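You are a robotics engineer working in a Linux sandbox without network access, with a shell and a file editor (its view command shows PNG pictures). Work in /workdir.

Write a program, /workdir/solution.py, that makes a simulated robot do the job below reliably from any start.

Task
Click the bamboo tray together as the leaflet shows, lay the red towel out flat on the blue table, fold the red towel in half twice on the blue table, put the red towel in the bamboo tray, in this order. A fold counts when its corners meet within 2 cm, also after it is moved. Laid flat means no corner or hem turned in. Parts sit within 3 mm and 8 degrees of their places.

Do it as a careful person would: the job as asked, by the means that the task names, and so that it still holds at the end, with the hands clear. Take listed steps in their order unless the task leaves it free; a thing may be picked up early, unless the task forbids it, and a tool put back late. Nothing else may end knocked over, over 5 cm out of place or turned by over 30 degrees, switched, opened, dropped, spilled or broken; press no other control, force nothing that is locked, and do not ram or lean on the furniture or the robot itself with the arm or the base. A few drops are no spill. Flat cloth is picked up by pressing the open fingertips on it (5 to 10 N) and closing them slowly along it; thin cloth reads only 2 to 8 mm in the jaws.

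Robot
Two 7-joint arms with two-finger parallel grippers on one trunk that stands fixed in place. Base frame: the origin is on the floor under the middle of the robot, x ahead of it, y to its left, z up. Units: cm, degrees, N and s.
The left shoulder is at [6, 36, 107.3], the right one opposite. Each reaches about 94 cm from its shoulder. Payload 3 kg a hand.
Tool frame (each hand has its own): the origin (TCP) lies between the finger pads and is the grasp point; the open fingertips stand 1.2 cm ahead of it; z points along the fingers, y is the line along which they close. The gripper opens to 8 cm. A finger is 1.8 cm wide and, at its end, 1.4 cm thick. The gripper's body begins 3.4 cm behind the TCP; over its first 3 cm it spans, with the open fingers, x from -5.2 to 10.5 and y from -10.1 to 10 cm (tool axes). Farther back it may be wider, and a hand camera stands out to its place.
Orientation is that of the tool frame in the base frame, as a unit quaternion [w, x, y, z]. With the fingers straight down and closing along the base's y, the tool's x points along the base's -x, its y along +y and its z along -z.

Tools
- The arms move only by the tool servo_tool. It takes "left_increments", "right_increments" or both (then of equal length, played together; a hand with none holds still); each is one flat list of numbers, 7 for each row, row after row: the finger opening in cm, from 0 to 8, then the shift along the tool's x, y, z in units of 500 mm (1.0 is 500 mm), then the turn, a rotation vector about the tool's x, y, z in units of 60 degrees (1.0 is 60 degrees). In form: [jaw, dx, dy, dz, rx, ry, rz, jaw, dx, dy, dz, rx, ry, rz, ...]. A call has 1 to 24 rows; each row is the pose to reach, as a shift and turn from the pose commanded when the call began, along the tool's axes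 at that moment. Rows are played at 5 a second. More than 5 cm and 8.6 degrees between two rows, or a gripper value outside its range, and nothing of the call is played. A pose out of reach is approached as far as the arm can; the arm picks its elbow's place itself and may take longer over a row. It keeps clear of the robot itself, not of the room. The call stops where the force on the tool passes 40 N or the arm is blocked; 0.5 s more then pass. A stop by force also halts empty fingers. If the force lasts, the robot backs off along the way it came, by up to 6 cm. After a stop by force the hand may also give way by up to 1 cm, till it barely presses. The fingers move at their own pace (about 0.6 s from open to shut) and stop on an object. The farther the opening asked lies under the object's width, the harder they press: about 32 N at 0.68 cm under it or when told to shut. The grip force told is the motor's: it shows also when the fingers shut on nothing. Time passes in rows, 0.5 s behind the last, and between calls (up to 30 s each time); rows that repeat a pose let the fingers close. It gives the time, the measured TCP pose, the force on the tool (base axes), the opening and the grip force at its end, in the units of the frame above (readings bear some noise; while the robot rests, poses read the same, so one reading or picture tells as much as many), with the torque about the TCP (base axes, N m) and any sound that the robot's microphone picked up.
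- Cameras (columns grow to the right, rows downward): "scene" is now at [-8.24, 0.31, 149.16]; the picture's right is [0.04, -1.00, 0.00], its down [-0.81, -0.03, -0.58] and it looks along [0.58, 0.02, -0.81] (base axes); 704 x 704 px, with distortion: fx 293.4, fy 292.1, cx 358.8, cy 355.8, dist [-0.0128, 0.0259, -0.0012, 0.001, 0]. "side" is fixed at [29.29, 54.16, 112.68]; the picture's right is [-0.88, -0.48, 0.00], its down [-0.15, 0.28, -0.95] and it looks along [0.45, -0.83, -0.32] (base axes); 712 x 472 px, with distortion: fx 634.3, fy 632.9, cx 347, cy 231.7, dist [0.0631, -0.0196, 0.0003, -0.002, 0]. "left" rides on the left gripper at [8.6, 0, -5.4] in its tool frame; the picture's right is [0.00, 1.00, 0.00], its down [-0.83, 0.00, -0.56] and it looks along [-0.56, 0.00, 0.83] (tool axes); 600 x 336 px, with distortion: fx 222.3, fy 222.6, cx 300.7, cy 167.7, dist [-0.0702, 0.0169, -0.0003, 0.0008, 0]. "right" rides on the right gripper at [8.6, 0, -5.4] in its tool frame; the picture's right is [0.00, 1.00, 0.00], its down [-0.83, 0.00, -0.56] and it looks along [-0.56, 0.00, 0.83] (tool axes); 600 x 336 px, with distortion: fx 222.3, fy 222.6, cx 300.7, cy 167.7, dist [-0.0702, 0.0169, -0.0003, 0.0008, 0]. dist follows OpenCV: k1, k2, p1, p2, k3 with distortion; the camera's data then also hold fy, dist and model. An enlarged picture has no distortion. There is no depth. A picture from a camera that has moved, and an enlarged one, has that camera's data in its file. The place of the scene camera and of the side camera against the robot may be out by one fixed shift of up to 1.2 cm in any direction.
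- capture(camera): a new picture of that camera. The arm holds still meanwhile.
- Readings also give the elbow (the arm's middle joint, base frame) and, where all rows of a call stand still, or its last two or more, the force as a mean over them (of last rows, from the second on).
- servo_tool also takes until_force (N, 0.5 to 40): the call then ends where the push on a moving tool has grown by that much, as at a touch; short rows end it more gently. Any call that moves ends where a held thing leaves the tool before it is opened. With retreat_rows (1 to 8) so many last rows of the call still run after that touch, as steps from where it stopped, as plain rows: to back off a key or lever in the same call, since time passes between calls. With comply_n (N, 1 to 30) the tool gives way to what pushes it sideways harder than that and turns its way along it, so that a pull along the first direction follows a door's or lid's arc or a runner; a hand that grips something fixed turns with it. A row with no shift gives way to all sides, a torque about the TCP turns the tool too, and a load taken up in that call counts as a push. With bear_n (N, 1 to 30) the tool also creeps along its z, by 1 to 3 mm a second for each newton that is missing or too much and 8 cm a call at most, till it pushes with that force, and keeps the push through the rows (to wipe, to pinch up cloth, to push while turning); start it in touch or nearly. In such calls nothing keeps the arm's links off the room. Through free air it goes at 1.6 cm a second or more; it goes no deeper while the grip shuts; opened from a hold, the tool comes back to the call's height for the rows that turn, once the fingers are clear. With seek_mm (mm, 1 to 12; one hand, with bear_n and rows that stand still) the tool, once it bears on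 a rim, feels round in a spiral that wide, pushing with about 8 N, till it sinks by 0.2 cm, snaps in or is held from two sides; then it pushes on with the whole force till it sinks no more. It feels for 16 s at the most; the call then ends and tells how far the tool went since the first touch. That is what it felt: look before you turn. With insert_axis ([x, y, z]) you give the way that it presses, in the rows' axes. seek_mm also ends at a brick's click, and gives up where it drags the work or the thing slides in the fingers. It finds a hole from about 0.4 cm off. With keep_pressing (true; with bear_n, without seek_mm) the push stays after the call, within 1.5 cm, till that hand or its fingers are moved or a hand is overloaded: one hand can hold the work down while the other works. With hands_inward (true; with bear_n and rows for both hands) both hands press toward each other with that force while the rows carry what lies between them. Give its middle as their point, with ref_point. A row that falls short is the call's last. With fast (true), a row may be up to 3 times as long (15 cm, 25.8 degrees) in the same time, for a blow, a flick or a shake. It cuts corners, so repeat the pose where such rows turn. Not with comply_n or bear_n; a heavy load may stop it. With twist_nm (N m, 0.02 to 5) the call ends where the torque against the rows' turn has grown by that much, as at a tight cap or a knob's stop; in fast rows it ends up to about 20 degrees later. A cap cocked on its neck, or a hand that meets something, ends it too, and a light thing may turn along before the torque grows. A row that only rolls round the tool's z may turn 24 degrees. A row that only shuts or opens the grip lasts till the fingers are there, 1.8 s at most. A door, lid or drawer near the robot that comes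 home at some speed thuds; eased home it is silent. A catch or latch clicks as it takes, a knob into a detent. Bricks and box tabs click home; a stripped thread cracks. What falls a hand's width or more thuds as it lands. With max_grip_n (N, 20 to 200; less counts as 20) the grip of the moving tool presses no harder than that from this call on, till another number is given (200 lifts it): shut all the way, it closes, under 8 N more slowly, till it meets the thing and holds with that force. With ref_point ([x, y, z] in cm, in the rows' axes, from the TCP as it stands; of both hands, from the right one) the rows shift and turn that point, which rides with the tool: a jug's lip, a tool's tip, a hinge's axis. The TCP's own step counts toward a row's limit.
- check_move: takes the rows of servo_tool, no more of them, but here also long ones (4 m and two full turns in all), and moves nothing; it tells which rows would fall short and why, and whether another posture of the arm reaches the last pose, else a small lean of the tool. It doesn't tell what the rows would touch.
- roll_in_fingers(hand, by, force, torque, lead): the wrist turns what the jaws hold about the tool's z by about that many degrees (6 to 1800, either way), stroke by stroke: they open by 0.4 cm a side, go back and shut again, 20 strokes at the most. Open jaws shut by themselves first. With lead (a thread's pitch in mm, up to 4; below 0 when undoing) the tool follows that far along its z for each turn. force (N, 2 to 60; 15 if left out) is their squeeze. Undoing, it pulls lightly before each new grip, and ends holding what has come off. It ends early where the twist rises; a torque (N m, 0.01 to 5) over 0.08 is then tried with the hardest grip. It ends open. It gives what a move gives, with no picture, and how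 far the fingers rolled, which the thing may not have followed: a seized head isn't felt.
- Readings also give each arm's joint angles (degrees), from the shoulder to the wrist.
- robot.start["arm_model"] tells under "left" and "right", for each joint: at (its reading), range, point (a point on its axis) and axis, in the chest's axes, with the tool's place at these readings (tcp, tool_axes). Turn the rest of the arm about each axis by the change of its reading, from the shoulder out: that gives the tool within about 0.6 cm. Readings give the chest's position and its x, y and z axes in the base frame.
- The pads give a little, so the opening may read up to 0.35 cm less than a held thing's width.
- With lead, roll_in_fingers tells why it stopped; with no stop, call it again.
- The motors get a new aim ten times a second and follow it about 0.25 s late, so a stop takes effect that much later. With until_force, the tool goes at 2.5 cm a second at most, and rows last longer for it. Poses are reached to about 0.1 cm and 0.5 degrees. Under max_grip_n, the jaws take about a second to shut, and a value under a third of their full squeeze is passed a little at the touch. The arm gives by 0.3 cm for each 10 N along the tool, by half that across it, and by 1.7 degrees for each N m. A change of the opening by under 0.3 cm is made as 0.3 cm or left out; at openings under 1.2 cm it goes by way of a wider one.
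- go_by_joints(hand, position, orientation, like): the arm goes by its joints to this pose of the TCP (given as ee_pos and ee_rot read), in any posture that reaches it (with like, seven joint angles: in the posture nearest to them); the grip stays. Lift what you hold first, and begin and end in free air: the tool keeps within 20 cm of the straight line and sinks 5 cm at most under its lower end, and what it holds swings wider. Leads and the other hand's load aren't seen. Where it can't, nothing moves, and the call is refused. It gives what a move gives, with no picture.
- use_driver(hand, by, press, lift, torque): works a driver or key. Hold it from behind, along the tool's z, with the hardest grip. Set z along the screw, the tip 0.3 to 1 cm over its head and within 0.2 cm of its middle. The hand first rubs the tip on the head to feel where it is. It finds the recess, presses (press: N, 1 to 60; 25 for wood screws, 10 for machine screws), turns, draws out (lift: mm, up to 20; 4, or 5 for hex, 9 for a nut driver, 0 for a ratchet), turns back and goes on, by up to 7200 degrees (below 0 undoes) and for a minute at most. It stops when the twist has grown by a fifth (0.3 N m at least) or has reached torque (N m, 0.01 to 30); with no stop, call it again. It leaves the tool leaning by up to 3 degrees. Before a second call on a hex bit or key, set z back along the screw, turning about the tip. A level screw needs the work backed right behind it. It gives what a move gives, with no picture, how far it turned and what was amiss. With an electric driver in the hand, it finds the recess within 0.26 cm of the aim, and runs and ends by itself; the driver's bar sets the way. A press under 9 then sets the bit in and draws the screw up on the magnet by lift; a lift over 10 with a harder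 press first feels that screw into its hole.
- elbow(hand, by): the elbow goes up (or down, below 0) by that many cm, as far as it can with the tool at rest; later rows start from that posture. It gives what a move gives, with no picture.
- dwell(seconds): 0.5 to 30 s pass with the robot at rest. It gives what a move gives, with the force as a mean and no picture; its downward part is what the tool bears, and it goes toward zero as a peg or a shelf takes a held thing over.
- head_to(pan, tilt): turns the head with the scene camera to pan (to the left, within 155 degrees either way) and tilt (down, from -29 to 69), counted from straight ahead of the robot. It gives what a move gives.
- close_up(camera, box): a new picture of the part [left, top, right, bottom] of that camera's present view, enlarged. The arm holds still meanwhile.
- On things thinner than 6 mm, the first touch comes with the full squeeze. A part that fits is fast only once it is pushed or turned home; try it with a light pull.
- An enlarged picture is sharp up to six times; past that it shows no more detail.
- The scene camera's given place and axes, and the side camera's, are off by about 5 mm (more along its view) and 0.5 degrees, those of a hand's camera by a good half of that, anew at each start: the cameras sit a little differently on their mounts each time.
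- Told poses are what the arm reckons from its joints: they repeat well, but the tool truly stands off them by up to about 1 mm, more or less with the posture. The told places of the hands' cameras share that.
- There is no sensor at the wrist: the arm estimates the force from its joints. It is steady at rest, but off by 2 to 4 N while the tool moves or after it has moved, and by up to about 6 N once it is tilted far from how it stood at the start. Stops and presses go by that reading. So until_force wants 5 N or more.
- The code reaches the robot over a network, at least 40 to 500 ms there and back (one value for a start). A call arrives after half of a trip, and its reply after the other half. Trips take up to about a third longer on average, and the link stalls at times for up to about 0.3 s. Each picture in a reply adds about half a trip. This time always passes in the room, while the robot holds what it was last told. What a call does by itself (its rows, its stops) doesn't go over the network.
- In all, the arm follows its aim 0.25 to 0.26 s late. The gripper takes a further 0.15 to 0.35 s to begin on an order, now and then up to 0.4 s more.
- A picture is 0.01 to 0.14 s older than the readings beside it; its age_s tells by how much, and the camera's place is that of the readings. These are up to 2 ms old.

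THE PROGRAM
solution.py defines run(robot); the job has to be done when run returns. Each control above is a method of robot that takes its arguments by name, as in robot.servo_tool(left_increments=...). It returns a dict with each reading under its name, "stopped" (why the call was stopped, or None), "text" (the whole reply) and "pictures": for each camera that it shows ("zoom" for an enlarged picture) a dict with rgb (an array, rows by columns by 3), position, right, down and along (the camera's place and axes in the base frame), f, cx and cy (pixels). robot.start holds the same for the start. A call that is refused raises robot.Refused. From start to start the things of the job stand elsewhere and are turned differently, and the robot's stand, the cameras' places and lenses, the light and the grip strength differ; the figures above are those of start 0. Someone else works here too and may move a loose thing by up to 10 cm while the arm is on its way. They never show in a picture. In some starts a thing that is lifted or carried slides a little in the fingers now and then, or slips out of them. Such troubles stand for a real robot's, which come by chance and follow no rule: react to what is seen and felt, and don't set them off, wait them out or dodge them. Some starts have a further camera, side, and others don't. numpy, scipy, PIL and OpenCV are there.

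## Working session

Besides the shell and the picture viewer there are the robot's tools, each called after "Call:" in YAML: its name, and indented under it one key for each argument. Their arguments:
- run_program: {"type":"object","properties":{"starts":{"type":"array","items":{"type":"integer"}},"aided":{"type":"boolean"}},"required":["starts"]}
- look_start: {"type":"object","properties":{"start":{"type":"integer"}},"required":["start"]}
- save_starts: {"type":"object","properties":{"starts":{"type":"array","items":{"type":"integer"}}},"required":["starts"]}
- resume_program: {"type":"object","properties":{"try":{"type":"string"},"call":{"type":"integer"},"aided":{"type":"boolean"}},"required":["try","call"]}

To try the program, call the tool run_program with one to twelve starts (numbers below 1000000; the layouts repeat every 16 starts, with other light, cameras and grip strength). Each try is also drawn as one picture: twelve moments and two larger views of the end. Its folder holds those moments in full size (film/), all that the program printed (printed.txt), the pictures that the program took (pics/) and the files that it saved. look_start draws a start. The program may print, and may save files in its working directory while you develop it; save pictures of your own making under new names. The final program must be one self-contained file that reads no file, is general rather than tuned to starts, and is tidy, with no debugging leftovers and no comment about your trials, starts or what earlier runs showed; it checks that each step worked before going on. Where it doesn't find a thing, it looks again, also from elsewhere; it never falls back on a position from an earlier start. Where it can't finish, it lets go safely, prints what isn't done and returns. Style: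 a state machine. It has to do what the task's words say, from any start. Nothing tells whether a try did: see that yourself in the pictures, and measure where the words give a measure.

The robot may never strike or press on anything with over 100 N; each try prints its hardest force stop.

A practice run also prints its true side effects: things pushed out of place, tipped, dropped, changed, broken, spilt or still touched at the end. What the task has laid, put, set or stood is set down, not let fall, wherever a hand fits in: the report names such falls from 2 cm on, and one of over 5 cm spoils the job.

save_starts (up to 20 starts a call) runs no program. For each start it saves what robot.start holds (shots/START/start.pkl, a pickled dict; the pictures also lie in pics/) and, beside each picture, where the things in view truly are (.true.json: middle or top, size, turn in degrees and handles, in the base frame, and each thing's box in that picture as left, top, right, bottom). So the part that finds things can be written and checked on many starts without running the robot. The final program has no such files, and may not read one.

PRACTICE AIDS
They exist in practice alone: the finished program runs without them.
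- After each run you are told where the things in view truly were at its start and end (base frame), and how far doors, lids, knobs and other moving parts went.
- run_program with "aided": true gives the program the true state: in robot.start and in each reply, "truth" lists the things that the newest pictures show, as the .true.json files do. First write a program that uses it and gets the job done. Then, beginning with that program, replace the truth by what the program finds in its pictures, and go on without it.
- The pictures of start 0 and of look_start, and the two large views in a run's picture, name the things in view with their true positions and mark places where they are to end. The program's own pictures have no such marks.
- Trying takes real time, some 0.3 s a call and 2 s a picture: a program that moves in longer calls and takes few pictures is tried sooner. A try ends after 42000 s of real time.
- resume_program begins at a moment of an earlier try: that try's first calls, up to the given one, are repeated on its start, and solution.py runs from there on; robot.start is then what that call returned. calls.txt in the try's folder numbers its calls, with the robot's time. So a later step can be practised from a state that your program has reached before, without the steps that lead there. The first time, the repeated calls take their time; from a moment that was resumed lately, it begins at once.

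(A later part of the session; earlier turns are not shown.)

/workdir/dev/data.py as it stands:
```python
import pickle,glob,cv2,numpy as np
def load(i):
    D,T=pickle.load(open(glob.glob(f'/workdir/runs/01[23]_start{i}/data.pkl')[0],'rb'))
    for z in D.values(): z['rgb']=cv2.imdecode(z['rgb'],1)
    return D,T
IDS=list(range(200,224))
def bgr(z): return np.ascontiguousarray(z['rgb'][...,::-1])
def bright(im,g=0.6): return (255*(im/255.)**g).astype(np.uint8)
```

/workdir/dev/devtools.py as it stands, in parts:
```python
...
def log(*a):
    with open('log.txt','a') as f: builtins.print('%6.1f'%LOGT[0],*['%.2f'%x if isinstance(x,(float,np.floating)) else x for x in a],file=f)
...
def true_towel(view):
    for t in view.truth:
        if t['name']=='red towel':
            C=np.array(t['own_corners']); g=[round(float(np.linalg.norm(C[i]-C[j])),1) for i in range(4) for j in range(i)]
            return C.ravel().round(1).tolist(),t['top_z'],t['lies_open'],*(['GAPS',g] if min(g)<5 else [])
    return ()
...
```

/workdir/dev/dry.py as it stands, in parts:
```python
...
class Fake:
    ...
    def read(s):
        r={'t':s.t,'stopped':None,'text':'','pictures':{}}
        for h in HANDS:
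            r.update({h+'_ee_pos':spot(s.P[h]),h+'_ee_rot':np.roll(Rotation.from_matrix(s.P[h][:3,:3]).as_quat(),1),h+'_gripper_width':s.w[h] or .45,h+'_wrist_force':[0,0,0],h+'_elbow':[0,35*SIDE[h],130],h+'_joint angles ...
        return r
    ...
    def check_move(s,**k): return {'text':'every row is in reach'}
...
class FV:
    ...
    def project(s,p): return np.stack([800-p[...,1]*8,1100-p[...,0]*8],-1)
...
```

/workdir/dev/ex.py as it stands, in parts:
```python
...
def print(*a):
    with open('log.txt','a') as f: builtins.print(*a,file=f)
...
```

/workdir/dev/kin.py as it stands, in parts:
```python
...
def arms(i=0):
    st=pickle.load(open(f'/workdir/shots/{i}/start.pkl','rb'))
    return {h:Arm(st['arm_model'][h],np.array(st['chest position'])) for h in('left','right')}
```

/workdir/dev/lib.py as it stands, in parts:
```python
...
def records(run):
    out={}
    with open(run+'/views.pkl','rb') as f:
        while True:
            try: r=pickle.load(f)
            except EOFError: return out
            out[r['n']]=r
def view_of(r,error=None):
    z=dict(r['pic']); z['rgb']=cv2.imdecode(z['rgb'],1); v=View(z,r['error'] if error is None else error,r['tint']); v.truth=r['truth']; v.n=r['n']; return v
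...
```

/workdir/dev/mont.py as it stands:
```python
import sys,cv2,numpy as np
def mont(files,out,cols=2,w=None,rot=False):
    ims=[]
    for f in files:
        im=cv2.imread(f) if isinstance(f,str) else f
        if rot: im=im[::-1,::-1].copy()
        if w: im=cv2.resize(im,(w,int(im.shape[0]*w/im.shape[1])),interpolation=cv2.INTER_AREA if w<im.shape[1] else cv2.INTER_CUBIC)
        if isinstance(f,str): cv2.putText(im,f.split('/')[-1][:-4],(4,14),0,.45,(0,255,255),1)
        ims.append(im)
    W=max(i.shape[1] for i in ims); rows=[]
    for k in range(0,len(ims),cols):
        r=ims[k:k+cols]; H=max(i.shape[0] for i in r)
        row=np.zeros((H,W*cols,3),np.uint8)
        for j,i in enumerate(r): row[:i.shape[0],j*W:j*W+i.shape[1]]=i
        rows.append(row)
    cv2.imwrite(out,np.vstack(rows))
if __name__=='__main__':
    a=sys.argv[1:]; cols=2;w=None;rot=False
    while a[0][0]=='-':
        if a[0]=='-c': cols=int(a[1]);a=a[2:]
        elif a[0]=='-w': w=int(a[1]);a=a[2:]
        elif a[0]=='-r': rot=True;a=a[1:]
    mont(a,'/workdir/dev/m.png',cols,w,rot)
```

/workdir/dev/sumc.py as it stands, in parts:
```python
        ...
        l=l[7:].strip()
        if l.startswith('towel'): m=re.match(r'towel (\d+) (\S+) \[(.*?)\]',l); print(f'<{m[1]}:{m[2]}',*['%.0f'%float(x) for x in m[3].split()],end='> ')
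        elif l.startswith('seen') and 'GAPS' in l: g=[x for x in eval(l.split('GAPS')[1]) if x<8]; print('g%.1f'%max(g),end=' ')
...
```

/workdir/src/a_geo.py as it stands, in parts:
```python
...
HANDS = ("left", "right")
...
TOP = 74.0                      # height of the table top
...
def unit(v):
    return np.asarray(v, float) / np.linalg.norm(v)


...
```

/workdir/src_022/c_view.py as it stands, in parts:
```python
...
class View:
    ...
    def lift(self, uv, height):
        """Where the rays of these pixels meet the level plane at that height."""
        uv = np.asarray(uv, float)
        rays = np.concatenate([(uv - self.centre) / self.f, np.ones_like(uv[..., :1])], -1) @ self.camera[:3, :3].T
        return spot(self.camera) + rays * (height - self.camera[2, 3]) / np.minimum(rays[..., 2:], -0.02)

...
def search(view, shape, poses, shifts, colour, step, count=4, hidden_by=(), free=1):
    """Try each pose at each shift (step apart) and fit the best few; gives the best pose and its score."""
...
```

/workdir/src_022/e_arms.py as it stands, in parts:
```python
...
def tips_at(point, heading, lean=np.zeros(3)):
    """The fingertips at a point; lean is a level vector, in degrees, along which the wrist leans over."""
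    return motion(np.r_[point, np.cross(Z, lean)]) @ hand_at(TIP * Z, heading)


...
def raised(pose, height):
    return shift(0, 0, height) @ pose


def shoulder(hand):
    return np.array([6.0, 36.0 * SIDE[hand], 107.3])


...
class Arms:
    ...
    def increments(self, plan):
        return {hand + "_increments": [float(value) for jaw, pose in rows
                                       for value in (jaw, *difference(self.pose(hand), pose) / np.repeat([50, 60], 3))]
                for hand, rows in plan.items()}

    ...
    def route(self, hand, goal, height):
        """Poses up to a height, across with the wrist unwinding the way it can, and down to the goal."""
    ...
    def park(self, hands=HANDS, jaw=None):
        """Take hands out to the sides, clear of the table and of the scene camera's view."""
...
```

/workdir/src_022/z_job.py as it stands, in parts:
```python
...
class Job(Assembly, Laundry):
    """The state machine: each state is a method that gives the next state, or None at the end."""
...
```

View /workdir/dev/m.png

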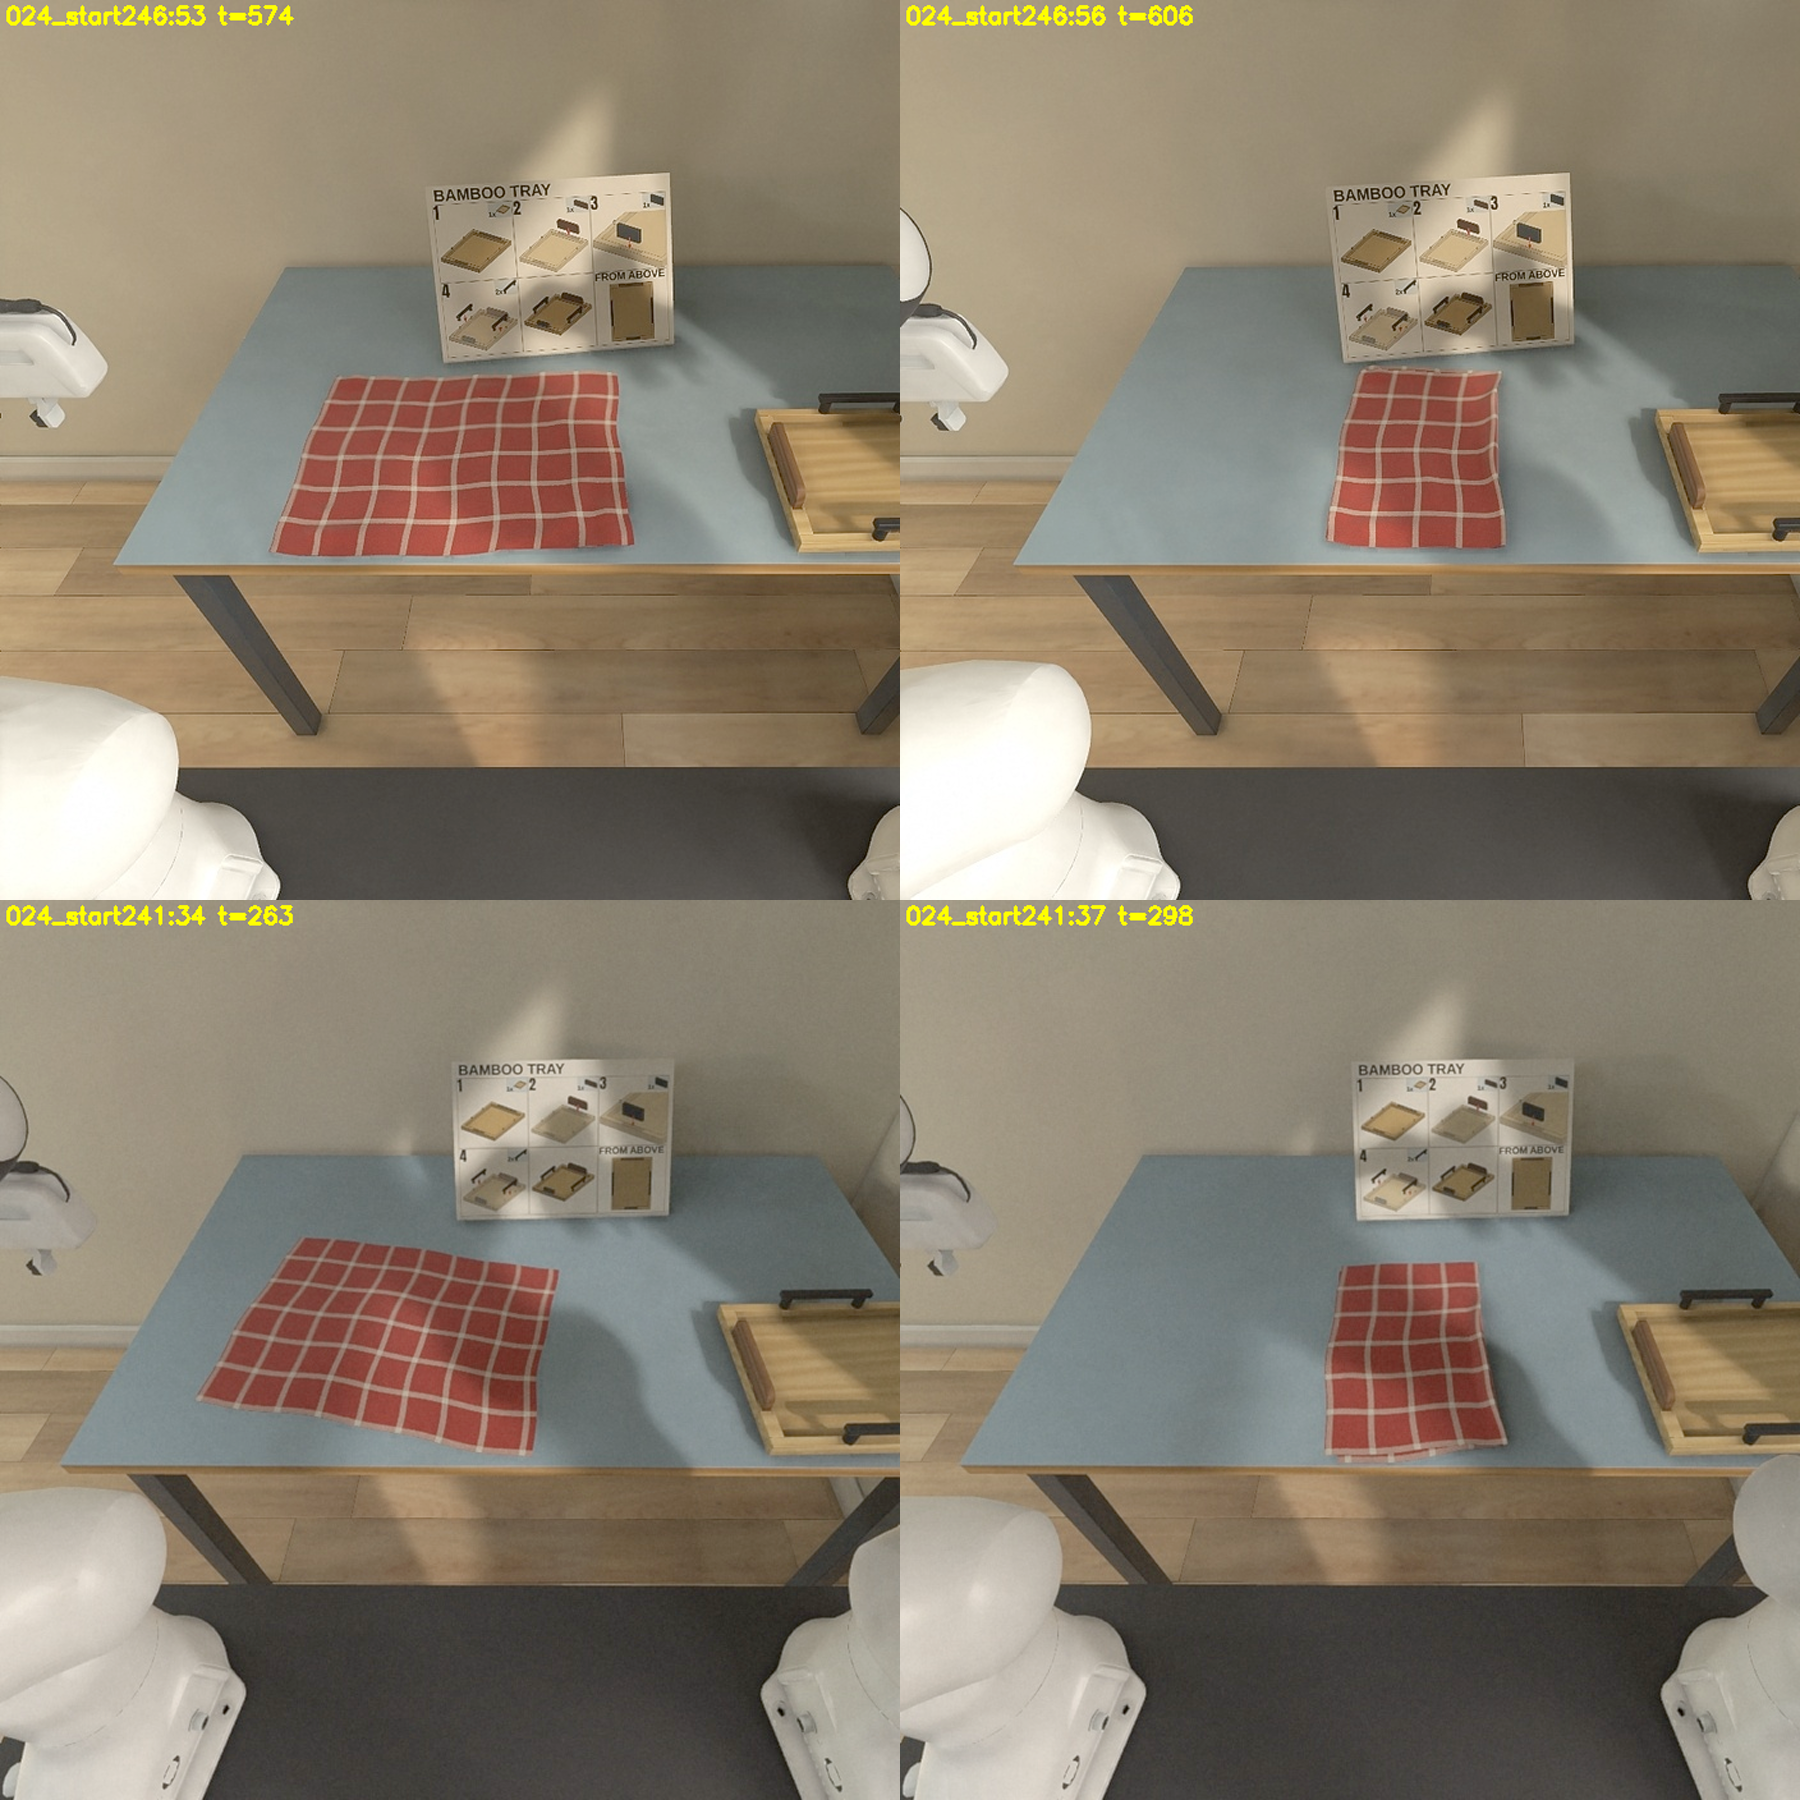

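```bash
cd /workdir/dev; python3 - <<'E'
import glob,re,numpy as np
np.set_printoptions(precision=1,suppress=True,linewidth=200,floatmode='fixed')
def tr(m): return np.array(eval(re.search(r'\[((?:-?[\d.]+, ){11}-?[\d.]+)\]',m)[1])).reshape(4,3)
for d in sorted(glob.glob('/workdir/runs/02[124]_start*')):
    L=open(d+'/log.txt').read().split('\n')
    for i,l in enumerate(L):
        if l[7:].strip().startswith('crease'):
            A=tr([m for m in L[:i] if ' seen ' in m][-1])
            mid=np.array([(A[0]+A[3])/2,(A[1]+A[2])/2]); mid=mid[mid[:,0].argsort()]
            pl=[m for m in L[i:i+4] if ' pinch ' in m][0]
            P=np.array([eval('['+x+']') for x in re.findall(r'array\(\[(.*?)\]\)',pl)])[::-1]
            u=(mid[1]-mid[0]); u/=np.linalg.norm(u); n=np.array([-u[1],u[0],0])
            T=[m for m in L[i:i+14] if ' towel ' in m]
            print(d[14:],'pinch off near/far',(P-mid)@n,T[0][7:].split('[')[1].split(']')[0] if T else '')
            if '024' in d:
                B=tr([m for m in L[i:] if ' peek ' in m][0]); o=np.lexsort((A[:,1],A[:,0]>A[:,0].mean()))
                print('     moved (near right, near left, far right, far left)',*(B-A)[o,:2])
E
cat ../src/d_find.py | sed -n 85,147p; cat ../src/f_eyes.py; sed -n 1,75p ../src/c_view.py
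```

```text
021_start12 pinch off near/far [0.1 0.2] 24.5  36.25 24.81 34.75
021_start14 pinch off near/far [0.2 0.2] 24.75 36.25 24.56 34.25
022_start0 pinch off near/far [0.3 0.2] 24.5  36.25 24.31 34.75
022_start1 pinch off near/far [ 0.2 -0.2] 24.26 36.5  24.56 35.25
022_start5 pinch off near/far [ 0.3 -0.2] 24.25 36.75 24.63 34.5 
022_start7 pinch off near/far [ 0.2 -0.0] 25.35 35.51 24.47 34.4 
022_start8 pinch off near/far [-0.1 -0.1] 24.25 34.25 23.75 34.51
022_start9 pinch off near/far [0.1 0.1] 24.25 37.25 24.41 34.75
024_start241 pinch off near/far [ 0.3 -0.2] 24.78 35.27 24.28 35.26
     moved (near right, near left, far right, far left) [0.3 2.2] [ 0.2 -2.0] [0.4 1.8] [ 0.2 -2.5]
024_start242 pinch off near/far [0.3 0.1] 24.51 36.5  24.63 34.5 
     moved (near right, near left, far right, far left) [0.2 2.2] [ 0.2 -2.1] [0.3 2.2] [ 0.3 -2.1]
024_start243 pinch off near/far [-0.1  0.0] 23.76 36.5  24.35 35.  
     moved (near right, near left, far right, far left) [-0.1  2.1] [ 0.4 -1.9] [0.1 1.9] [ 0.7 -2.2]
024_start244 pinch off near/far [ 0.1 -0.0] 25.03 36.25 24.51 34.5 
     moved (near right, near left, far right, far left) [0.2 2.3] [ 0.4 -2.2] [0.8 2.3] [ 1.1 -2.3]
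024_start246 pinch off near/far [0.3 0.3] 24.52 34.76 24.76 34.25
     moved (near right, near left, far right, far left) [0.3 2.1] [ 0.5 -1.9] [0.3 2.1] [ 0.6 -2.1]
    return np.where(covered(view, [(TRAY, tray)], 0), differs, view.colour(kind, view.scale(point)))


def find_part(view, kind, middle, floor, region, tray, others):
    """The likeliest pose of a kind of part in a region of a floor, and its score; others are known things."""
    scale = view.scale(middle)
    unexplained = ~covered(view, others + [(TRAY, tray)] * int(floor == TOP), 3)
    free = unexplained & ~towel_mask(view, scale)
    colour = part_colour(view, kind, middle, tray) * free
    edges = blur(np.abs(view.grain(1)) * free, 0.6 * scale)
    hint = (blur(colour, 1) > 0.5) & (edges > 0.06)
    if kind == "block":
        hint |= (edges > 0.15) & free & (view.colour("table") > 0.5)
    found = [(None, 0.0)]
    for lying in (False, True):
        poses = [resting(kind, lying, yaw, floor) for yaw in range(0, 360 if lying else 180, 5)]
        for patch in patches(view, lambda points, uv: sample(hint, uv) & region(points),
                             middle_of(kind, poses[0])[2], 0.45, 3)[:5]:
            if len(patch) > 15:
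                found.append(search(view, SHAPES[kind], poses, patch * [1, 1, 0], colour, 0.45, 3, (), unexplained))
    return max(found, key=lambda item: item[1])


def widest_four(hull):
    """The four points of a convex ring that span the largest area: near left, near right, far right, far left."""
    lever = np.cross(hull[None, :, None] - hull[:, None, None], hull[None, None] - hull[:, None, None])[..., 2]
    a, c = np.unravel_index(np.ptp(lever, axis=2).argmax(), lever.shape[:2])
    four = hull[[a, lever[a, c].argmin(), c, lever[a, c].argmax()]]
    return max((np.roll(four, k, 0) for k in range(4)),
               key=lambda ring: sum(corner @ toward(135 + 90 * k) for k, corner in enumerate(ring)))


class Outline:
    """The towel as it shows from above: its area, its four outermost corners in turn and how it fills them."""

    def __init__(self, view, place, height=TOP, step=0.25):
        xs, ys = np.arange(place.front - 12, place.front + 72, step), np.arange(-85, 85, step)
        points = grid(xs, ys, [height]).reshape(len(xs), len(ys), 3)
        uv = view.project(points).astype(np.float32)
        red, blue = (cv2.remap(view.colour(name).astype(np.float32), uv, None, cv2.INTER_LINEAR) > 0.5
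                     for name in ("towel", "table"))
        red = cv2.morphologyEx(red.astype(np.uint8), cv2.MORPH_OPEN, disc(1))
        hem = (cv2.dilate(red, disc(1.3 / step)) > 0) & ~blue & place.bare(points, 0.4)
        mask = cv2.morphologyEx(red | hem, cv2.MORPH_CLOSE, disc(0.8 / step))
        rims, _ = cv2.findContours(mask, cv2.RETR_EXTERNAL, cv2.CHAIN_APPROX_NONE)
        rim = max(rims, key=cv2.contourArea, default=None)
        if rim is None or cv2.contourArea(rim) * step ** 2 < 60:
            raise Trouble("the towel is not in sight")
        self.cloth = points[cv2.drawContours(0 * mask, [rim], 0, 1, -1) > 0]
        self.rim = points[rim[:, 0, 1], rim[:, 0, 0]]
        self.area = len(self.cloth) * step ** 2
        self.corners = widest_four(self.rim[cv2.convexHull(rim, returnPoints=False)[:, 0]])
        self.sides = np.linalg.norm(np.roll(self.corners, -1, 0) - self.corners, axis=1)
        self.first = int(self.sides[1::2].sum() > self.sides[::2].sum())        # the first long side
        within = np.linalg.norm(self.cloth - self.corners[:, None], axis=2) < 7
        self.flaws = np.abs(within.sum(1) * step ** 2 - 43)
        self.dent = -Prism(self.corners - Z * 50, Z * 100).distance(self.rim).min()

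    def square_corner(self, k):
        """A corner of an outline that lies square to the table, from the two edges that meet in it."""
        near = self.rim[np.linalg.norm(self.rim - self.corners[k], axis=1) < 6]
        outward = toward(135 + 90 * k).round() + Z
        return np.sort(near * outward, 0)[-len(near) // 3:].mean(0) * outward


# ---------------------------------------------------------------- cameras

class Eyes:
    """Takes pictures and keeps what is learnt about each camera: its mounting error and the table's tint."""

    def __init__(self, robot, arms):
        self.robot, self.arms = robot, arms
        self.error = {camera: np.zeros(6) for camera in ("scene", *HANDS)}
        self.tint, self.full = {}, dict(robot.start["pictures"])

    def aim_head(self, pan, tilt):
        self.robot.head_to(pan=pan, tilt=tilt)
        self.full["scene"] = self.robot.capture(camera="scene")["pictures"]["scene"]

    def take(self, camera, corners=None):
        height, width = self.full[camera]["rgb"].shape[:2]
        corners = np.clip([0, 0, width, height] if corners is None else corners, 0, [width, height] * 2)
        reply = self.robot.close_up(camera=camera, box=[int(value) for value in corners])
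        view = View(reply["pictures"]["zoom"], self.error[camera], self.tint.get(camera))
        self.tint[camera] = view.tint
        keep(self, camera, view, reply)  #DEV
        return view

    def scene(self, x, y):
        """The scene camera's view of a stretch of the table."""
        uv = View(self.full["scene"], self.error["scene"], np.zeros(2)).project(grid(x, y, (TOP, TOP + 6)))
        return self.take("scene", np.r_[uv.min(0), uv.max(0)])

    def hand(self, hand):
        self.arms.reading = self.robot.dwell(seconds=0.5)
        return self.take(hand, (70, 0, 530, 258))


def looking_at(point, distance, heading, lean):
    """The pose of a hand whose camera has a point in the middle of its picture."""
    pose = hand_at((0, 0, 0), heading, lean)
    return placed(pose, np.asarray(point) - carry(pose, np.array([8.6, 0, -5.4]) + distance * np.array([-0.37, 0, 0.93])))


# ---------------------------------------------------------------- pictures

def ramp(value, zero, one):
    return np.clip((value - zero) / (one - zero), 0, 1)


def blur(image, sigma):
    return cv2.GaussianBlur(image, (0, 0), sigma)


def disc(radius):
    return cv2.getStructuringElement(cv2.MORPH_ELLIPSE, (2 * int(radius) + 1,) * 2)


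def sample(image, uv):
    """The image at the nearest pixels; zero outside it."""
    u, v = np.rint(uv[..., 0]).astype(int), np.rint(uv[..., 1]).astype(int)
    inside = (u >= 0) & (u < image.shape[1]) & (v >= 0) & (v < image.shape[0])
    return image[v * inside, u * inside] * inside


class View:
    """An undistorted picture with its camera's pose and its colours, relative to the table's."""

    def __init__(self, picture, error, tint=None):
        self.rgb = np.asarray(picture["rgb"], np.float32)
        self.f, self.centre = picture["f"], np.array([picture["cx"], picture["cy"]])
        self.told = shift(*picture["position"])
        self.told[:3, :3] = Rotation.from_matrix(
            np.transpose([picture["right"], picture["down"], picture["along"]])).as_matrix()
        self.camera = self.told @ motion(error)
        self.grains, self.strokes = {}, None
        logs = np.log(blur(self.rgb, 1.0) + 2)
        self.light = logs.mean(2)
        chroma = logs[..., :2] - logs[..., 1:]
        self.tint = self.table_tint(chroma) if tint is None else tint
        self.red, self.yellow = (chroma - self.tint).astype(np.float32).transpose(2, 0, 1)

    def table_tint(self, chroma):
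        """The table is the bluest of the large surfaces in front of the robot."""
        uv = self.project(grid(np.arange(45, 95, 0.7), np.arange(-60, 50, 0.7), [TOP]))
        found = np.stack([sample(blur(chroma[..., k], 2), uv) for k in (0, 1)], 1)
        found = found[found.any(1)]
        order = np.argsort(found.sum(1))
        return np.median(found[order[len(order) // 10:len(order) // 3]], 0)

    def project(self, points, camera=None):
        local = carry(inverse(self.camera if camera is None else camera), points)
        return local[..., :2] / np.maximum(local[..., 2:], 0.1) * self.f + self.centre

    def lift(self, uv, height):
        """Where the rays of these pixels meet the level plane at that height."""
        uv = np.asarray(uv, float)
        rays = np.concatenate([(uv - self.centre) / self.f, np.ones_like(uv[..., :1])], -1) @ self.camera[:3, :3].T
        return spot(self.camera) + rays * (height - self.camera[2, 3]) / np.minimum(rays[..., 2:], -0.02)

    def scale(self, point):
        """Pixels for each cm at a point."""
        return self.f / np.linalg.norm(point - spot(self.camera))

    def colour(self, name, scale=8.0):
        """How well each pixel suits a material, from 0 to 1."""
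        red, yellow = self.red, self.yellow
        if name == "table":
            return ramp(red + yellow, 0.34, 0.22)
        if name == "paper":
            return ramp(red + yellow, 0.15, 0.3)
        if name == "towel":
            return ramp(red - yellow, 0.35, 0.55)
        if name == "tray":
            return ramp(yellow, 0.2, 0.33) * ramp(red - yellow, 0.15, 0.0)
        if name == "board":
            return ramp(yellow, 0.1, 0.22) * ramp(red - yellow, -0.14, -0.04) * ramp(red - yellow, 0.5, 0.3)
```

```bash
cd /workdir/dev; for s in 022_start7 022_start8 022_start9 024_start241; do echo $s; grep -A7 ' crease ' ../runs/$s/log.txt | cut -c1-260 | grep -E 'pinch|seen|towel|!|peek'; done; python3 - <<'E'
from lib import *
import re
ims=[]
for s in ['022_start7','022_start8','024_start241','024_start246']:
    L=open(f'/workdir/runs/{s}/log.txt').read().split(' crease ')[1]
    n=int(re.search(r' towel (\d+)',L)[1]); r=records('/workdir/runs/'+s)[n]; v=view_of(r)
    C=np.array([t for t in r['truth'] if t['name']=='red towel'][0]['own_corners'])
    uv=v.project(C); c=uv.mean(0); im=bright(cv2.imdecode(r['pic']['rgb'],1)[...,::-1],.7).copy()
    x0,y0=int(c[0]-45),int(c[1]-110); im=cv2.resize(im[y0:y0+220,x0:x0+190],None,fx=4,fy=4,interpolation=cv2.INTER_CUBIC)
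    for k,p in enumerate(uv): q=((p-[x0,y0]+.5)*4).astype(int); cv2.circle(im,tuple(map(int,q)),3,(255,255,0),-1); cv2.putText(im,str(k),tuple(map(int,q+[-22,0])),0,.6,(0,0,255),2)
    ims.append(im)
mont(ims,'m.png',4,500)
E
```

```text
022_start7
 435.4   pinch [('left', array([72.12,  9.9 , 74.5 ]), 0.23), ('right', array([41.22,  9.45, 74.48]), 0.23)]
 454.3      ! joints [] [] [('left', [35.21, 50.08, 107.89], [-6, -44, -18, 155, -13, 68, -14]), ('right', [35.01, -50.0, 108.01], [-26, -42, 0, 155, 0, 67, -26])]
 454.3   towel 45 0.53 [25.35 35.51 24.47 34.4 ] [8.12 2.25 3.25 2.44] 1.06
 454.3    seen [ 36.67  12.    38.92 -13.25  74.17  -9.    70.92  15.25] true [33.6, 8.2, 73.6, 68.2, 15.3, 74.1, 70.8, 15.2, 74.1, 35.8, 11.8, 74.1] 75.90 0.54 GAPS [35.3, 37.9, 2.6, 4.2, 32.6, 35.2]
022_start8
 606.0   pinch [('left', array([72.68,  8.52, 74.48]), 0.49), ('right', array([41.31,  8.84, 74.47]), 0.23)]
 627.3   towel 57 0.50 [24.25 34.25 23.75 34.51] [2.19 2.38 5.12 6.19] 0.91
 627.3    seen [38.51 14.75 38.76 -9.5  73.01 -9.75 73.01 14.  ] true [37.5, 14.7, 74.1, 72.5, 10.6, 74.1, 73.0, 13.8, 74.1, 37.9, 14.8, 74.2] 75.90 0.51 GAPS [35.2, 35.5, 3.2, 0.4, 34.9, 35.1]
 639.8   towel 58 0.49 [24.5  32.5  23.76 32.77] [7.38 1.56 3.19 4.25] 0.77
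022_start9
 832.2   pinch [('left', array([77.12, 13.42, 74.41]), 0.22), ('right', array([45.62, 13.08, 74.53]), 0.28)]
 850.3   towel 68 0.52 [24.25 37.25 24.41 34.75] [8.81 2.12 9.56 4.62] 1.34
 850.3    seen [43.36 18.75 43.61 -5.5  80.86 -5.5  78.11 18.75] true [42.3, 18.5, 74.1, 77.1, 18.6, 74.1, 78.4, 18.5, 74.1, 43.5, 18.9, 74.1] 75.80 0.53 GAPS [34.8, 36.1, 1.3, 1.3, 33.6, 34.9]
 865.0   towel 69 0.51 [23.77 35.61 24.26 34.07] [6.06 0.   5.25 4.19] 0.63
024_start241
 278.0   pinch [('left', array([70.15, 15.14, 74.44]), 0.24), ('right', array([39.16, 20.78, 74.47]), 0.44)]
 278.0    peek 35 [array([70.15, 15.14, 74.44]), array([39.16, 20.78, 74.47])] [32.1, -1.4, 74.1, 67.2, -7.5, 74.1, 75.4, 37.1, 74.1, 40.4, 43.7, 74.1] 75.80 0.95
 286.7    peek 36 [array([ 66.78, -11.35,  74.92]), array([ 35.1 , -11.33,  75.03])] [31.0, 9.2, 74.1, 66.5, 11.9, 74.1, 67.7, 11.5, 74.2, 32.1, 11.1, 74.1] 76.40 0.51 GAPS [35.6, 36.8, 1.3, 2.2, 34.4, 35.6]
 297.9      ! joints [] [] [('left', [34.91, 49.85, 108.06], [0, -46, -22, 155, -17, 70, -10]), ('right', [35.0, -50.0, 107.98], [-26, -42, 0, 156, 0, 67, -26])]
 297.9   towel 37 0.52 [24.78 35.27 24.28 35.26] [2.62 0.88 2.38 2.44] 0.86
 297.9    seen [ 32.41  11.    33.66 -13.75  68.91 -12.5   67.66  11.75] true [30.9, 9.1, 74.1, 66.3, 12.2, 74.1, 67.5, 11.8, 74.2, 31.9, 11.1, 74.1] 75.80 0.53 GAPS [35.5, 36.7, 1.3, 2.2, 34.4, 35.6]
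```

View /workdir/dev/m.png

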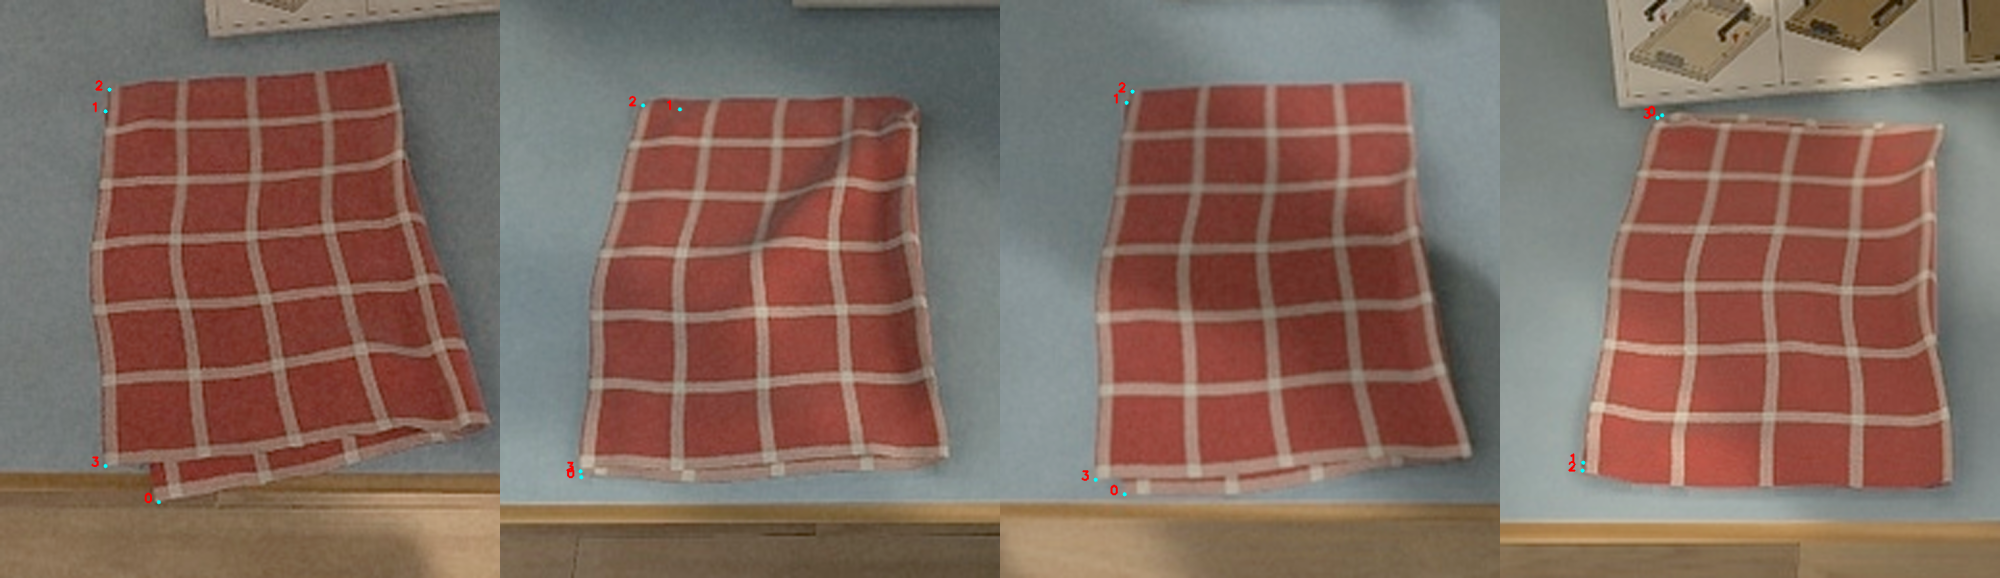

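```bash
cd /workdir/dev; python3 - <<'E'
from lib import *
ims=[]
for s,n in [('024_start255',37),('024_start249',37)]:
    r=records('/workdir/runs/'+s)[n]; v=view_of(r)
    C=np.array([t for t in records('/workdir/runs/'+s)[n-1]['truth'] if t['name']=='red towel'][0]['own_corners'])
    c=C.mean(0); xs=np.arange(c[0]+15,c[0]-15,-1/30); ys=np.arange(c[1]+15,c[1]-15,-1/30)
    P=np.stack(np.broadcast_arrays(xs[:,None],ys[None],74.8),-1); uv=v.project(P).astype(np.float32)
    im=cv2.remap(bright(cv2.imdecode(r['pic']['rgb'],1)[...,::-1],.7).copy(),uv,None,cv2.INTER_CUBIC)
    for k,p in enumerate(v.lift(v.project(C),74.8)): q=(int((ys[0]-p[1])*30),int((xs[0]-p[0])*30)); cv2.circle(im,q,4,(255,255,0),-1); cv2.putText(im,str(k),(q[0]-22,q[1]),0,.8,(0,0,255),2)
    ims.append(im)
mont(ims,'m.png',2,900)
E
cat kin.py | head -40; cat build.py; ls; cat x1.py; cat ../src/g_place.py | sed -n 1,141p | grep -n 'def \|^[A-Z_, ]* = '; grep -n '^[A-Z_, ]* = ' ../src/[abcd]*.py
```

```text
import numpy as np,pickle
from scipy.spatial.transform import Rotation as Rot
class Arm:
    def __init__(s,m,chest):
        s.at=np.radians(m['at']); s.lim=np.radians(m['range']); s.P=np.array(m['point'])+chest; s.A=np.array(m['axis']); s.A/=np.linalg.norm(s.A,axis=1)[:,None]
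        s.tcp=np.array(m['tcp'])+chest; s.R=np.array(m['tool_axes']).T
    def fk(s,q):
        R=np.eye(3);t=np.zeros(3);P=[];A=[]
        for i in range(7):
            P.append(R@s.P[i]+t);A.append(R@s.A[i])
            Ri=Rot.from_rotvec(s.A[i]*(q[i]-s.at[i])).as_matrix()
            t=R@(s.P[i]-Ri@s.P[i])+t;R=R@Ri
        return R@s.tcp+t,R@s.R,np.array(P),np.array(A)
    def ik(s,p,R,q,it=60,center=0.0):
        q=q.copy()
        for k in range(it):
            pc,Rc,P,A=s.fk(q)
            e=np.r_[(p-pc)/30,Rot.from_matrix(R@Rc.T).as_rotvec()]
            if np.abs(e).max()<1e-3 and (center==0 or k>it//2): return q,True
            J=np.vstack([np.cross(A,pc-P).T/30,A.T])
            Ji=J.T@np.linalg.inv(J@J.T+1e-3*np.eye(6))
            dq=Ji@e
            if center:
                u=(q-s.lim.mean(1))/(np.ptp(s.lim,axis=1)/2); dq+=(np.eye(7)-Ji@J)@(-center*u**5)
            dq*=min(1,0.4/np.abs(dq).max())
            q=np.clip(q+dq,s.lim[:,0],s.lim[:,1])
        return q,np.abs(e).max()<3e-3
    def margin(s,q): return np.degrees(np.minimum(q-s.lim[:,0],s.lim[:,1]-q).min())
def arms(i=0):
    st=pickle.load(open(f'/workdir/shots/{i}/start.pkl','rb'))
    return {h:Arm(st['arm_model'][h],np.array(st['chest position'])) for h in('left','right')}
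"""build.py [final] [extra dev files...]"""
import sys,glob,re
a=sys.argv[1:]; src=''.join(open(f).read() for f in sorted(glob.glob('/workdir/src/[a-z]_*.py')))
if a[:1]==['final']: src=''.join(l for l in src.splitlines(True) if '#DEV' not in l)
else: src+='\n'+''.join(open('/workdir/dev/'+f).read()+'\n' for f in ['devtools.py']+a)
compile(src,'solution.py','exec'); open('/workdir/solution.py','w').write(src)
base0.py
build.py
cal.pkl
cal2.pkl
cal3.pkl
data.py
devtools.py
dry.py
e1.py
e2.py
e3.py
e4.py
e5.py
e6.py
ed.py
ex.py
ex2.py
g_tray_old.py
gaps.py
ids.py
kin.py
lib.py
m.png
m0.png
m1.png
mkexp.py
mont.py
o1
o2
p1.py
p2.py
p3.py
p4.py
q1.py
show.py
sumc.py
t1.py
t10.py
t11.py
t12.py
t13.py
t14.py
t15.py
t16.py
t16b.py
t17.py
t18.py
t19.py
t2.py
t20.py
t21.py
t22.py
t23.py
t24.py
t25.py
t26.py
t3.py
t4.py
t5.py
t6.py
t7.py
t8.py
t9.py
truth.py
x1.py
x2.py
x3.py
def run(robot):
    import time
    t=time.time(); h=int(np.asarray(robot.start['pictures']['scene']['rgb'],np.int64).sum())
    V.wipe=(1.6,2.6)[h%2]; log('variant',V.wipe)
    try: Job(robot).work()
    except Exception as e: log(traceback.format_exc()[-700:])
    log('END real',time.time()-t,'cpu',time.process_time())
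6:SITES = [("board", shift(15.4, 0, FLOOR) @ turn(Z, 90)),
10:SURE = 1.0                      # score of a thing that is seen well
11:HALF_TURN = turn(Z, 180)
17:    def __init__(self, robot):
26:    def front(self):
29:    def bare(self, points, margin):
34:    def seated_parts(self):
37:    def surroundings(self, loose):
40:    def obstacles(self):
44:    def own_hand(self):
47:    def look_round(self):
61:    def tray_in(self, view, hidden_by=()):
72:    def follow_tray(self):
79:    def calibrate(self):
108:    def way_is_clear(self, goal):
114:    def slide_tray(self, goal):
122:        def cost(grip):
../src/a_geo.py:15:X, Y, Z = np.eye(3)
../src/a_geo.py:16:HANDS = ("left", "right")
../src/a_geo.py:17:SIDE = {"left": 1, "right": -1}
../src/a_geo.py:18:TOP = 74.0                      # height of the table top
../src/a_geo.py:19:TABLE_SIZE = (72.4, 130.4)       # its blue face
../src/a_geo.py:20:RIM = 2.5                       # height of the tray's rim
../src/a_geo.py:21:FLOOR = 0.6                     # height of its floor and of its slots' floors
../src/a_geo.py:22:TIP = 1.2                       # the fingertips stand this far ahead of the TCP
../src/b_shapes.py:91:TABLE = Shape([box((0, TABLE_SIZE[0]), (-TABLE_SIZE[1] / 2, TABLE_SIZE[1] / 2), (-0.01, 0))], pitch=2)
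../src/b_shapes.py:92:TRAY_BODY = box((-16.4, 16.4), (-12.4, 12.4), (0, RIM))
../src/b_shapes.py:93:TRAY_HOLLOWS = [box((-14.4, 14.4), (-11, 11), (RIM, 3)), box((14.75, 16.05), (-7.05, 7.05), (RIM, 3)),
../src/b_shapes.py:95:TRAY = Shape([TRAY_BODY], TRAY_HOLLOWS, pitch=0.6)
../src/b_shapes.py:96:TRAY_WITH_PINS = Shape([TRAY_BODY] + [post(x, y, 0.3, (RIM, RIM + 1), 8) for x in (6, -6) for y in (11.7, -11.7)],
../src/b_shapes.py:98:TRAY_WALLS = Shape([box((x - 1, x + 1), (-12.4, 12.4), (0, RIM)) for x in (15.4, -15.4)]
../src/b_shapes.py:101:BEHIND_LEAFLET = Shape([Prism([(0, -21, 0), (15.1, -21, 26.4), (20, -21, 26.4), (20, -21, 0)], 42 * Y)], pitch=1.0)
../src/b_shapes.py:102:LEAFLET = Shape([Prism([(0, -21, 0.2), (15.1, -21, 26.4), (15.4, -21, 26.2), (0.3, -21, 0)], 42 * Y)], pitch=1.5)
../src/b_shapes.py:103:SHAPES = {
```

View /workdir/dev/m.png

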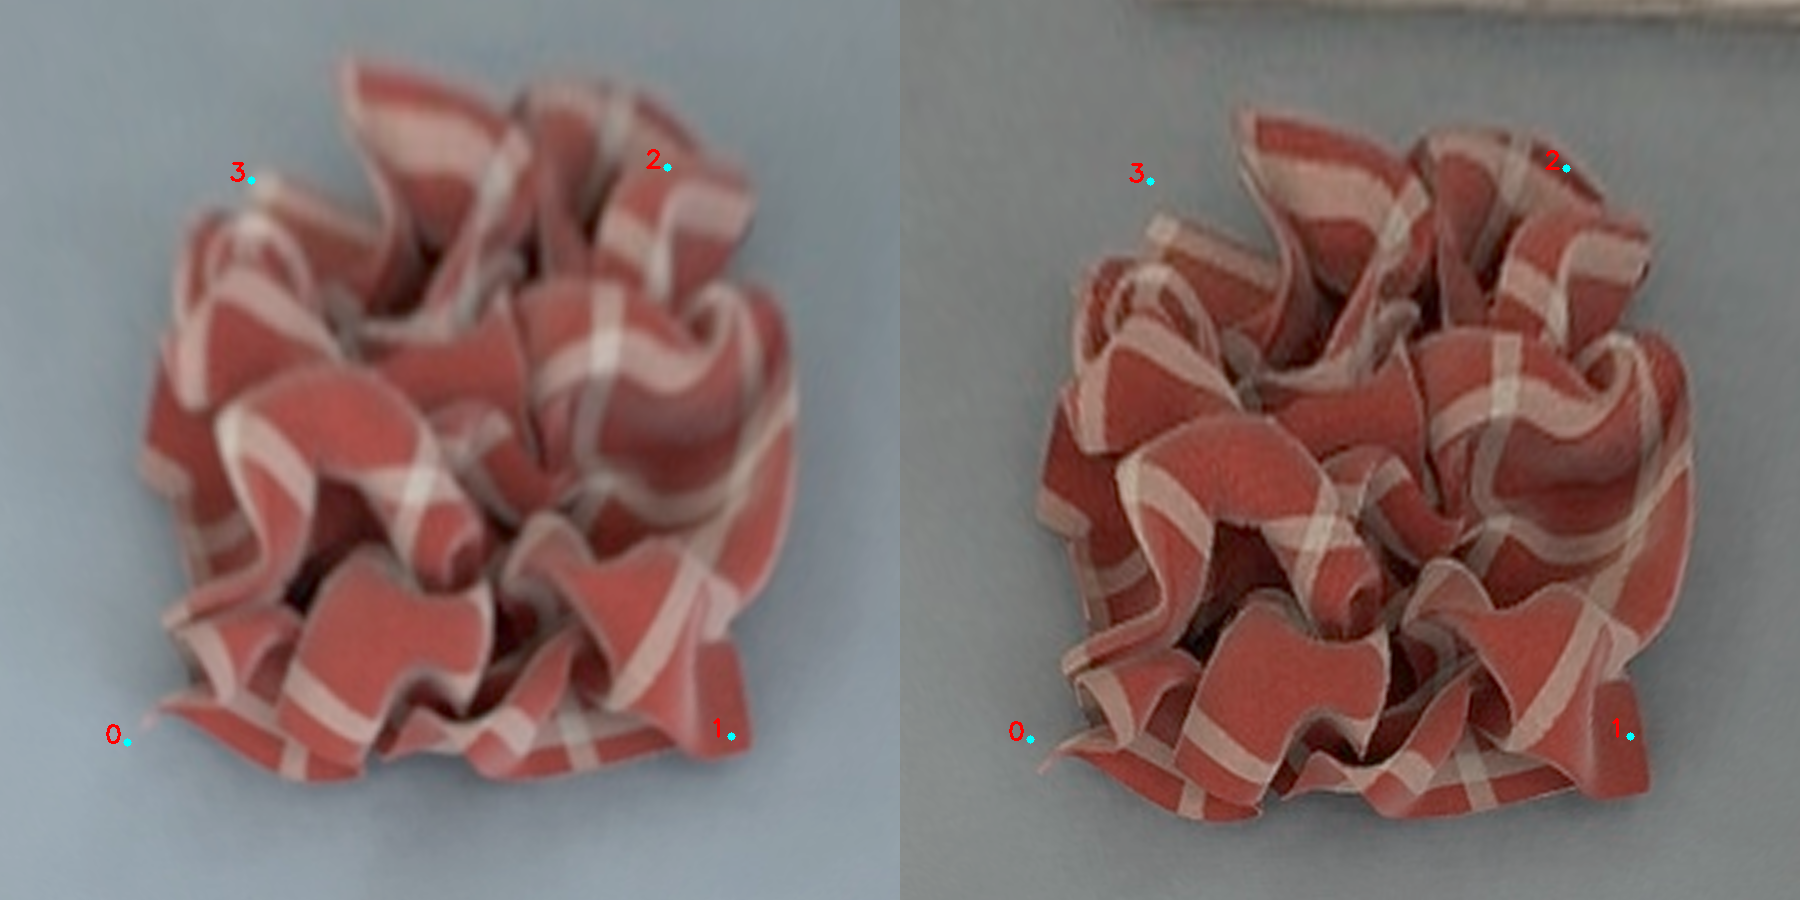

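```bash
cd /workdir/dev; cat > x4.py <<'E'
def need(hand,p,R=71):
    u=unit((shoulder(hand)-p)*[1,1,0])
    for a in range(0,80,2):
        if np.linalg.norm(p+22.2*(np.sin(np.radians(a))*u+np.cos(np.radians(a))*Z)-shoulder(hand))<R: break
    return a*u
def run(robot):
    job=Job(robot); arms=job.arms; arms.park(jaw=4.5)
    def chk(tag,P):
        paths={h:arms.route(h,raised(P[0][h],7),TOP+16)+[p[h] for p in P] for h in HANDS}
        plan={h:[(4.5,p) for p in ps] for h,ps in paths.items()}
        try: t=robot.check_move(**arms.increments(plan))['text']
        except robot.Refused as e: t='REF '+str(e)
        log(tag,'ok' if 'fall short' not in t and 'REF' not in t else ' | '.join(re.findall(r'(\w+ hand) would fall short: ([^(]*)\(row \d+: ([^;]*); short by ([\d.]+)',t) and [' '.join(x) for x in re.findall(r'(\w+) hand would fall short: ([^(]*)\(row \d+: ([^;(]*)[^;]*; short by ([\d.]+)',t)] or [t[:150]]))
    for s in (1,-1):
        far,near=HANDS if s==1 else HANDS[::-1]
        for heads in ('out','robot'):
          for y0 in (-8,2,12,24):
            for side,air in ((0,0),(15,0),(15,25),(15,50)):
                H={far:90*s,near:-90*s} if heads=='out' else {far:180,near:180}
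                def at(y,z,span=25,x=60):
                    pf,pn=np.array([x+span/2,y*s,TOP+z]),np.array([x-span/2,y*s,TOP+z])
                    lf=need(far,pf); 
                    if z<2:
                        if heads=='out': lf=np.clip(lf*Y*1.5,-21,21); ln=-s*side*Y
                        else: lf=np.clip(lf*X*1.3,-21,21); ln=lf*X-side*X*.5
                    else: ln=lf*X-s*max(side,air*min(1,z/25))*Y
                    return {far:tips_at(pf,H[far],lf),near:tips_at(pn,H[near],ln)}
                chk(f's{s} {heads} y{y0} side{side} air{air}',[at(y0,.7,29),at(y0,12),at(y0/2,30),at(0,50),at(0,50,33),at(-20,48),at(-8,39),at(4,26),at(16,13),at(29,1.5),at(29,12,33)])
    log('END')
E
python3 build.py x4.py
```

```text
(no output)
```

Call:
run_program:
  starts: [6]
  aided: true

```text
start 6: the program ran to its end; ended at 20 s after 65 calls; force stops 0; side effects: none; picture: runs/025_start6/film.png
truly, at the start (base frame, cm): bamboo tray middle [71.5, -47.8, 75.7], turned 87.0 degrees; back board middle [75.6, -14.5, 76.6], turned -64.0 degrees; name block middle [59.4, -23.1, 76.1], turned -168.0 degrees; black side rail middle [68.0, 1.6, 74.8], turned -95.0 degrees; black side rail middle [59.7, -13.1, 74.8], turned 65.0 degrees; red towel middle [64.0, 15.1, 75.9], its own corners [[54.6, 25.2, 76.2], [56.1, 5.4, 74.1], [75.0, 7.8, 74.5], [75.1, 21.8, 74.1]], 23% lying open; blue table top [76.5, -5.0, 74.0], turned -90.0 degrees; bamboo tray top [71.5, -47.8, 74.6], turned 87.0 degrees; leaflet middle [92.9, 1.9, 87.3], turned -83.0 degrees
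truly, at the end (base frame, cm): bamboo tray middle [71.5, -47.8, 75.7], turned 87.0 degrees; back board middle [75.6, -14.5, 76.6], turned -64.0 degrees; name block middle [59.4, -23.1, 76.1], turned -168.0 degrees; black side rail middle [68.0, 1.6, 74.8], turned -95.0 degrees; black side rail middle [59.7, -13.1, 74.8], turned 65.0 degrees; red towel middle [64.0, 15.1, 75.9], its own corners [[54.6, 25.2, 76.2], [56.1, 5.4, 74.1], [75.0, 7.8, 74.5], [75.1, 21.8, 74.1]], 23% lying open; blue table top [76.5, -5.0, 74.0], turned -90.0 degrees; bamboo tray top [71.5, -47.8, 74.6], turned 87.0 degrees
```

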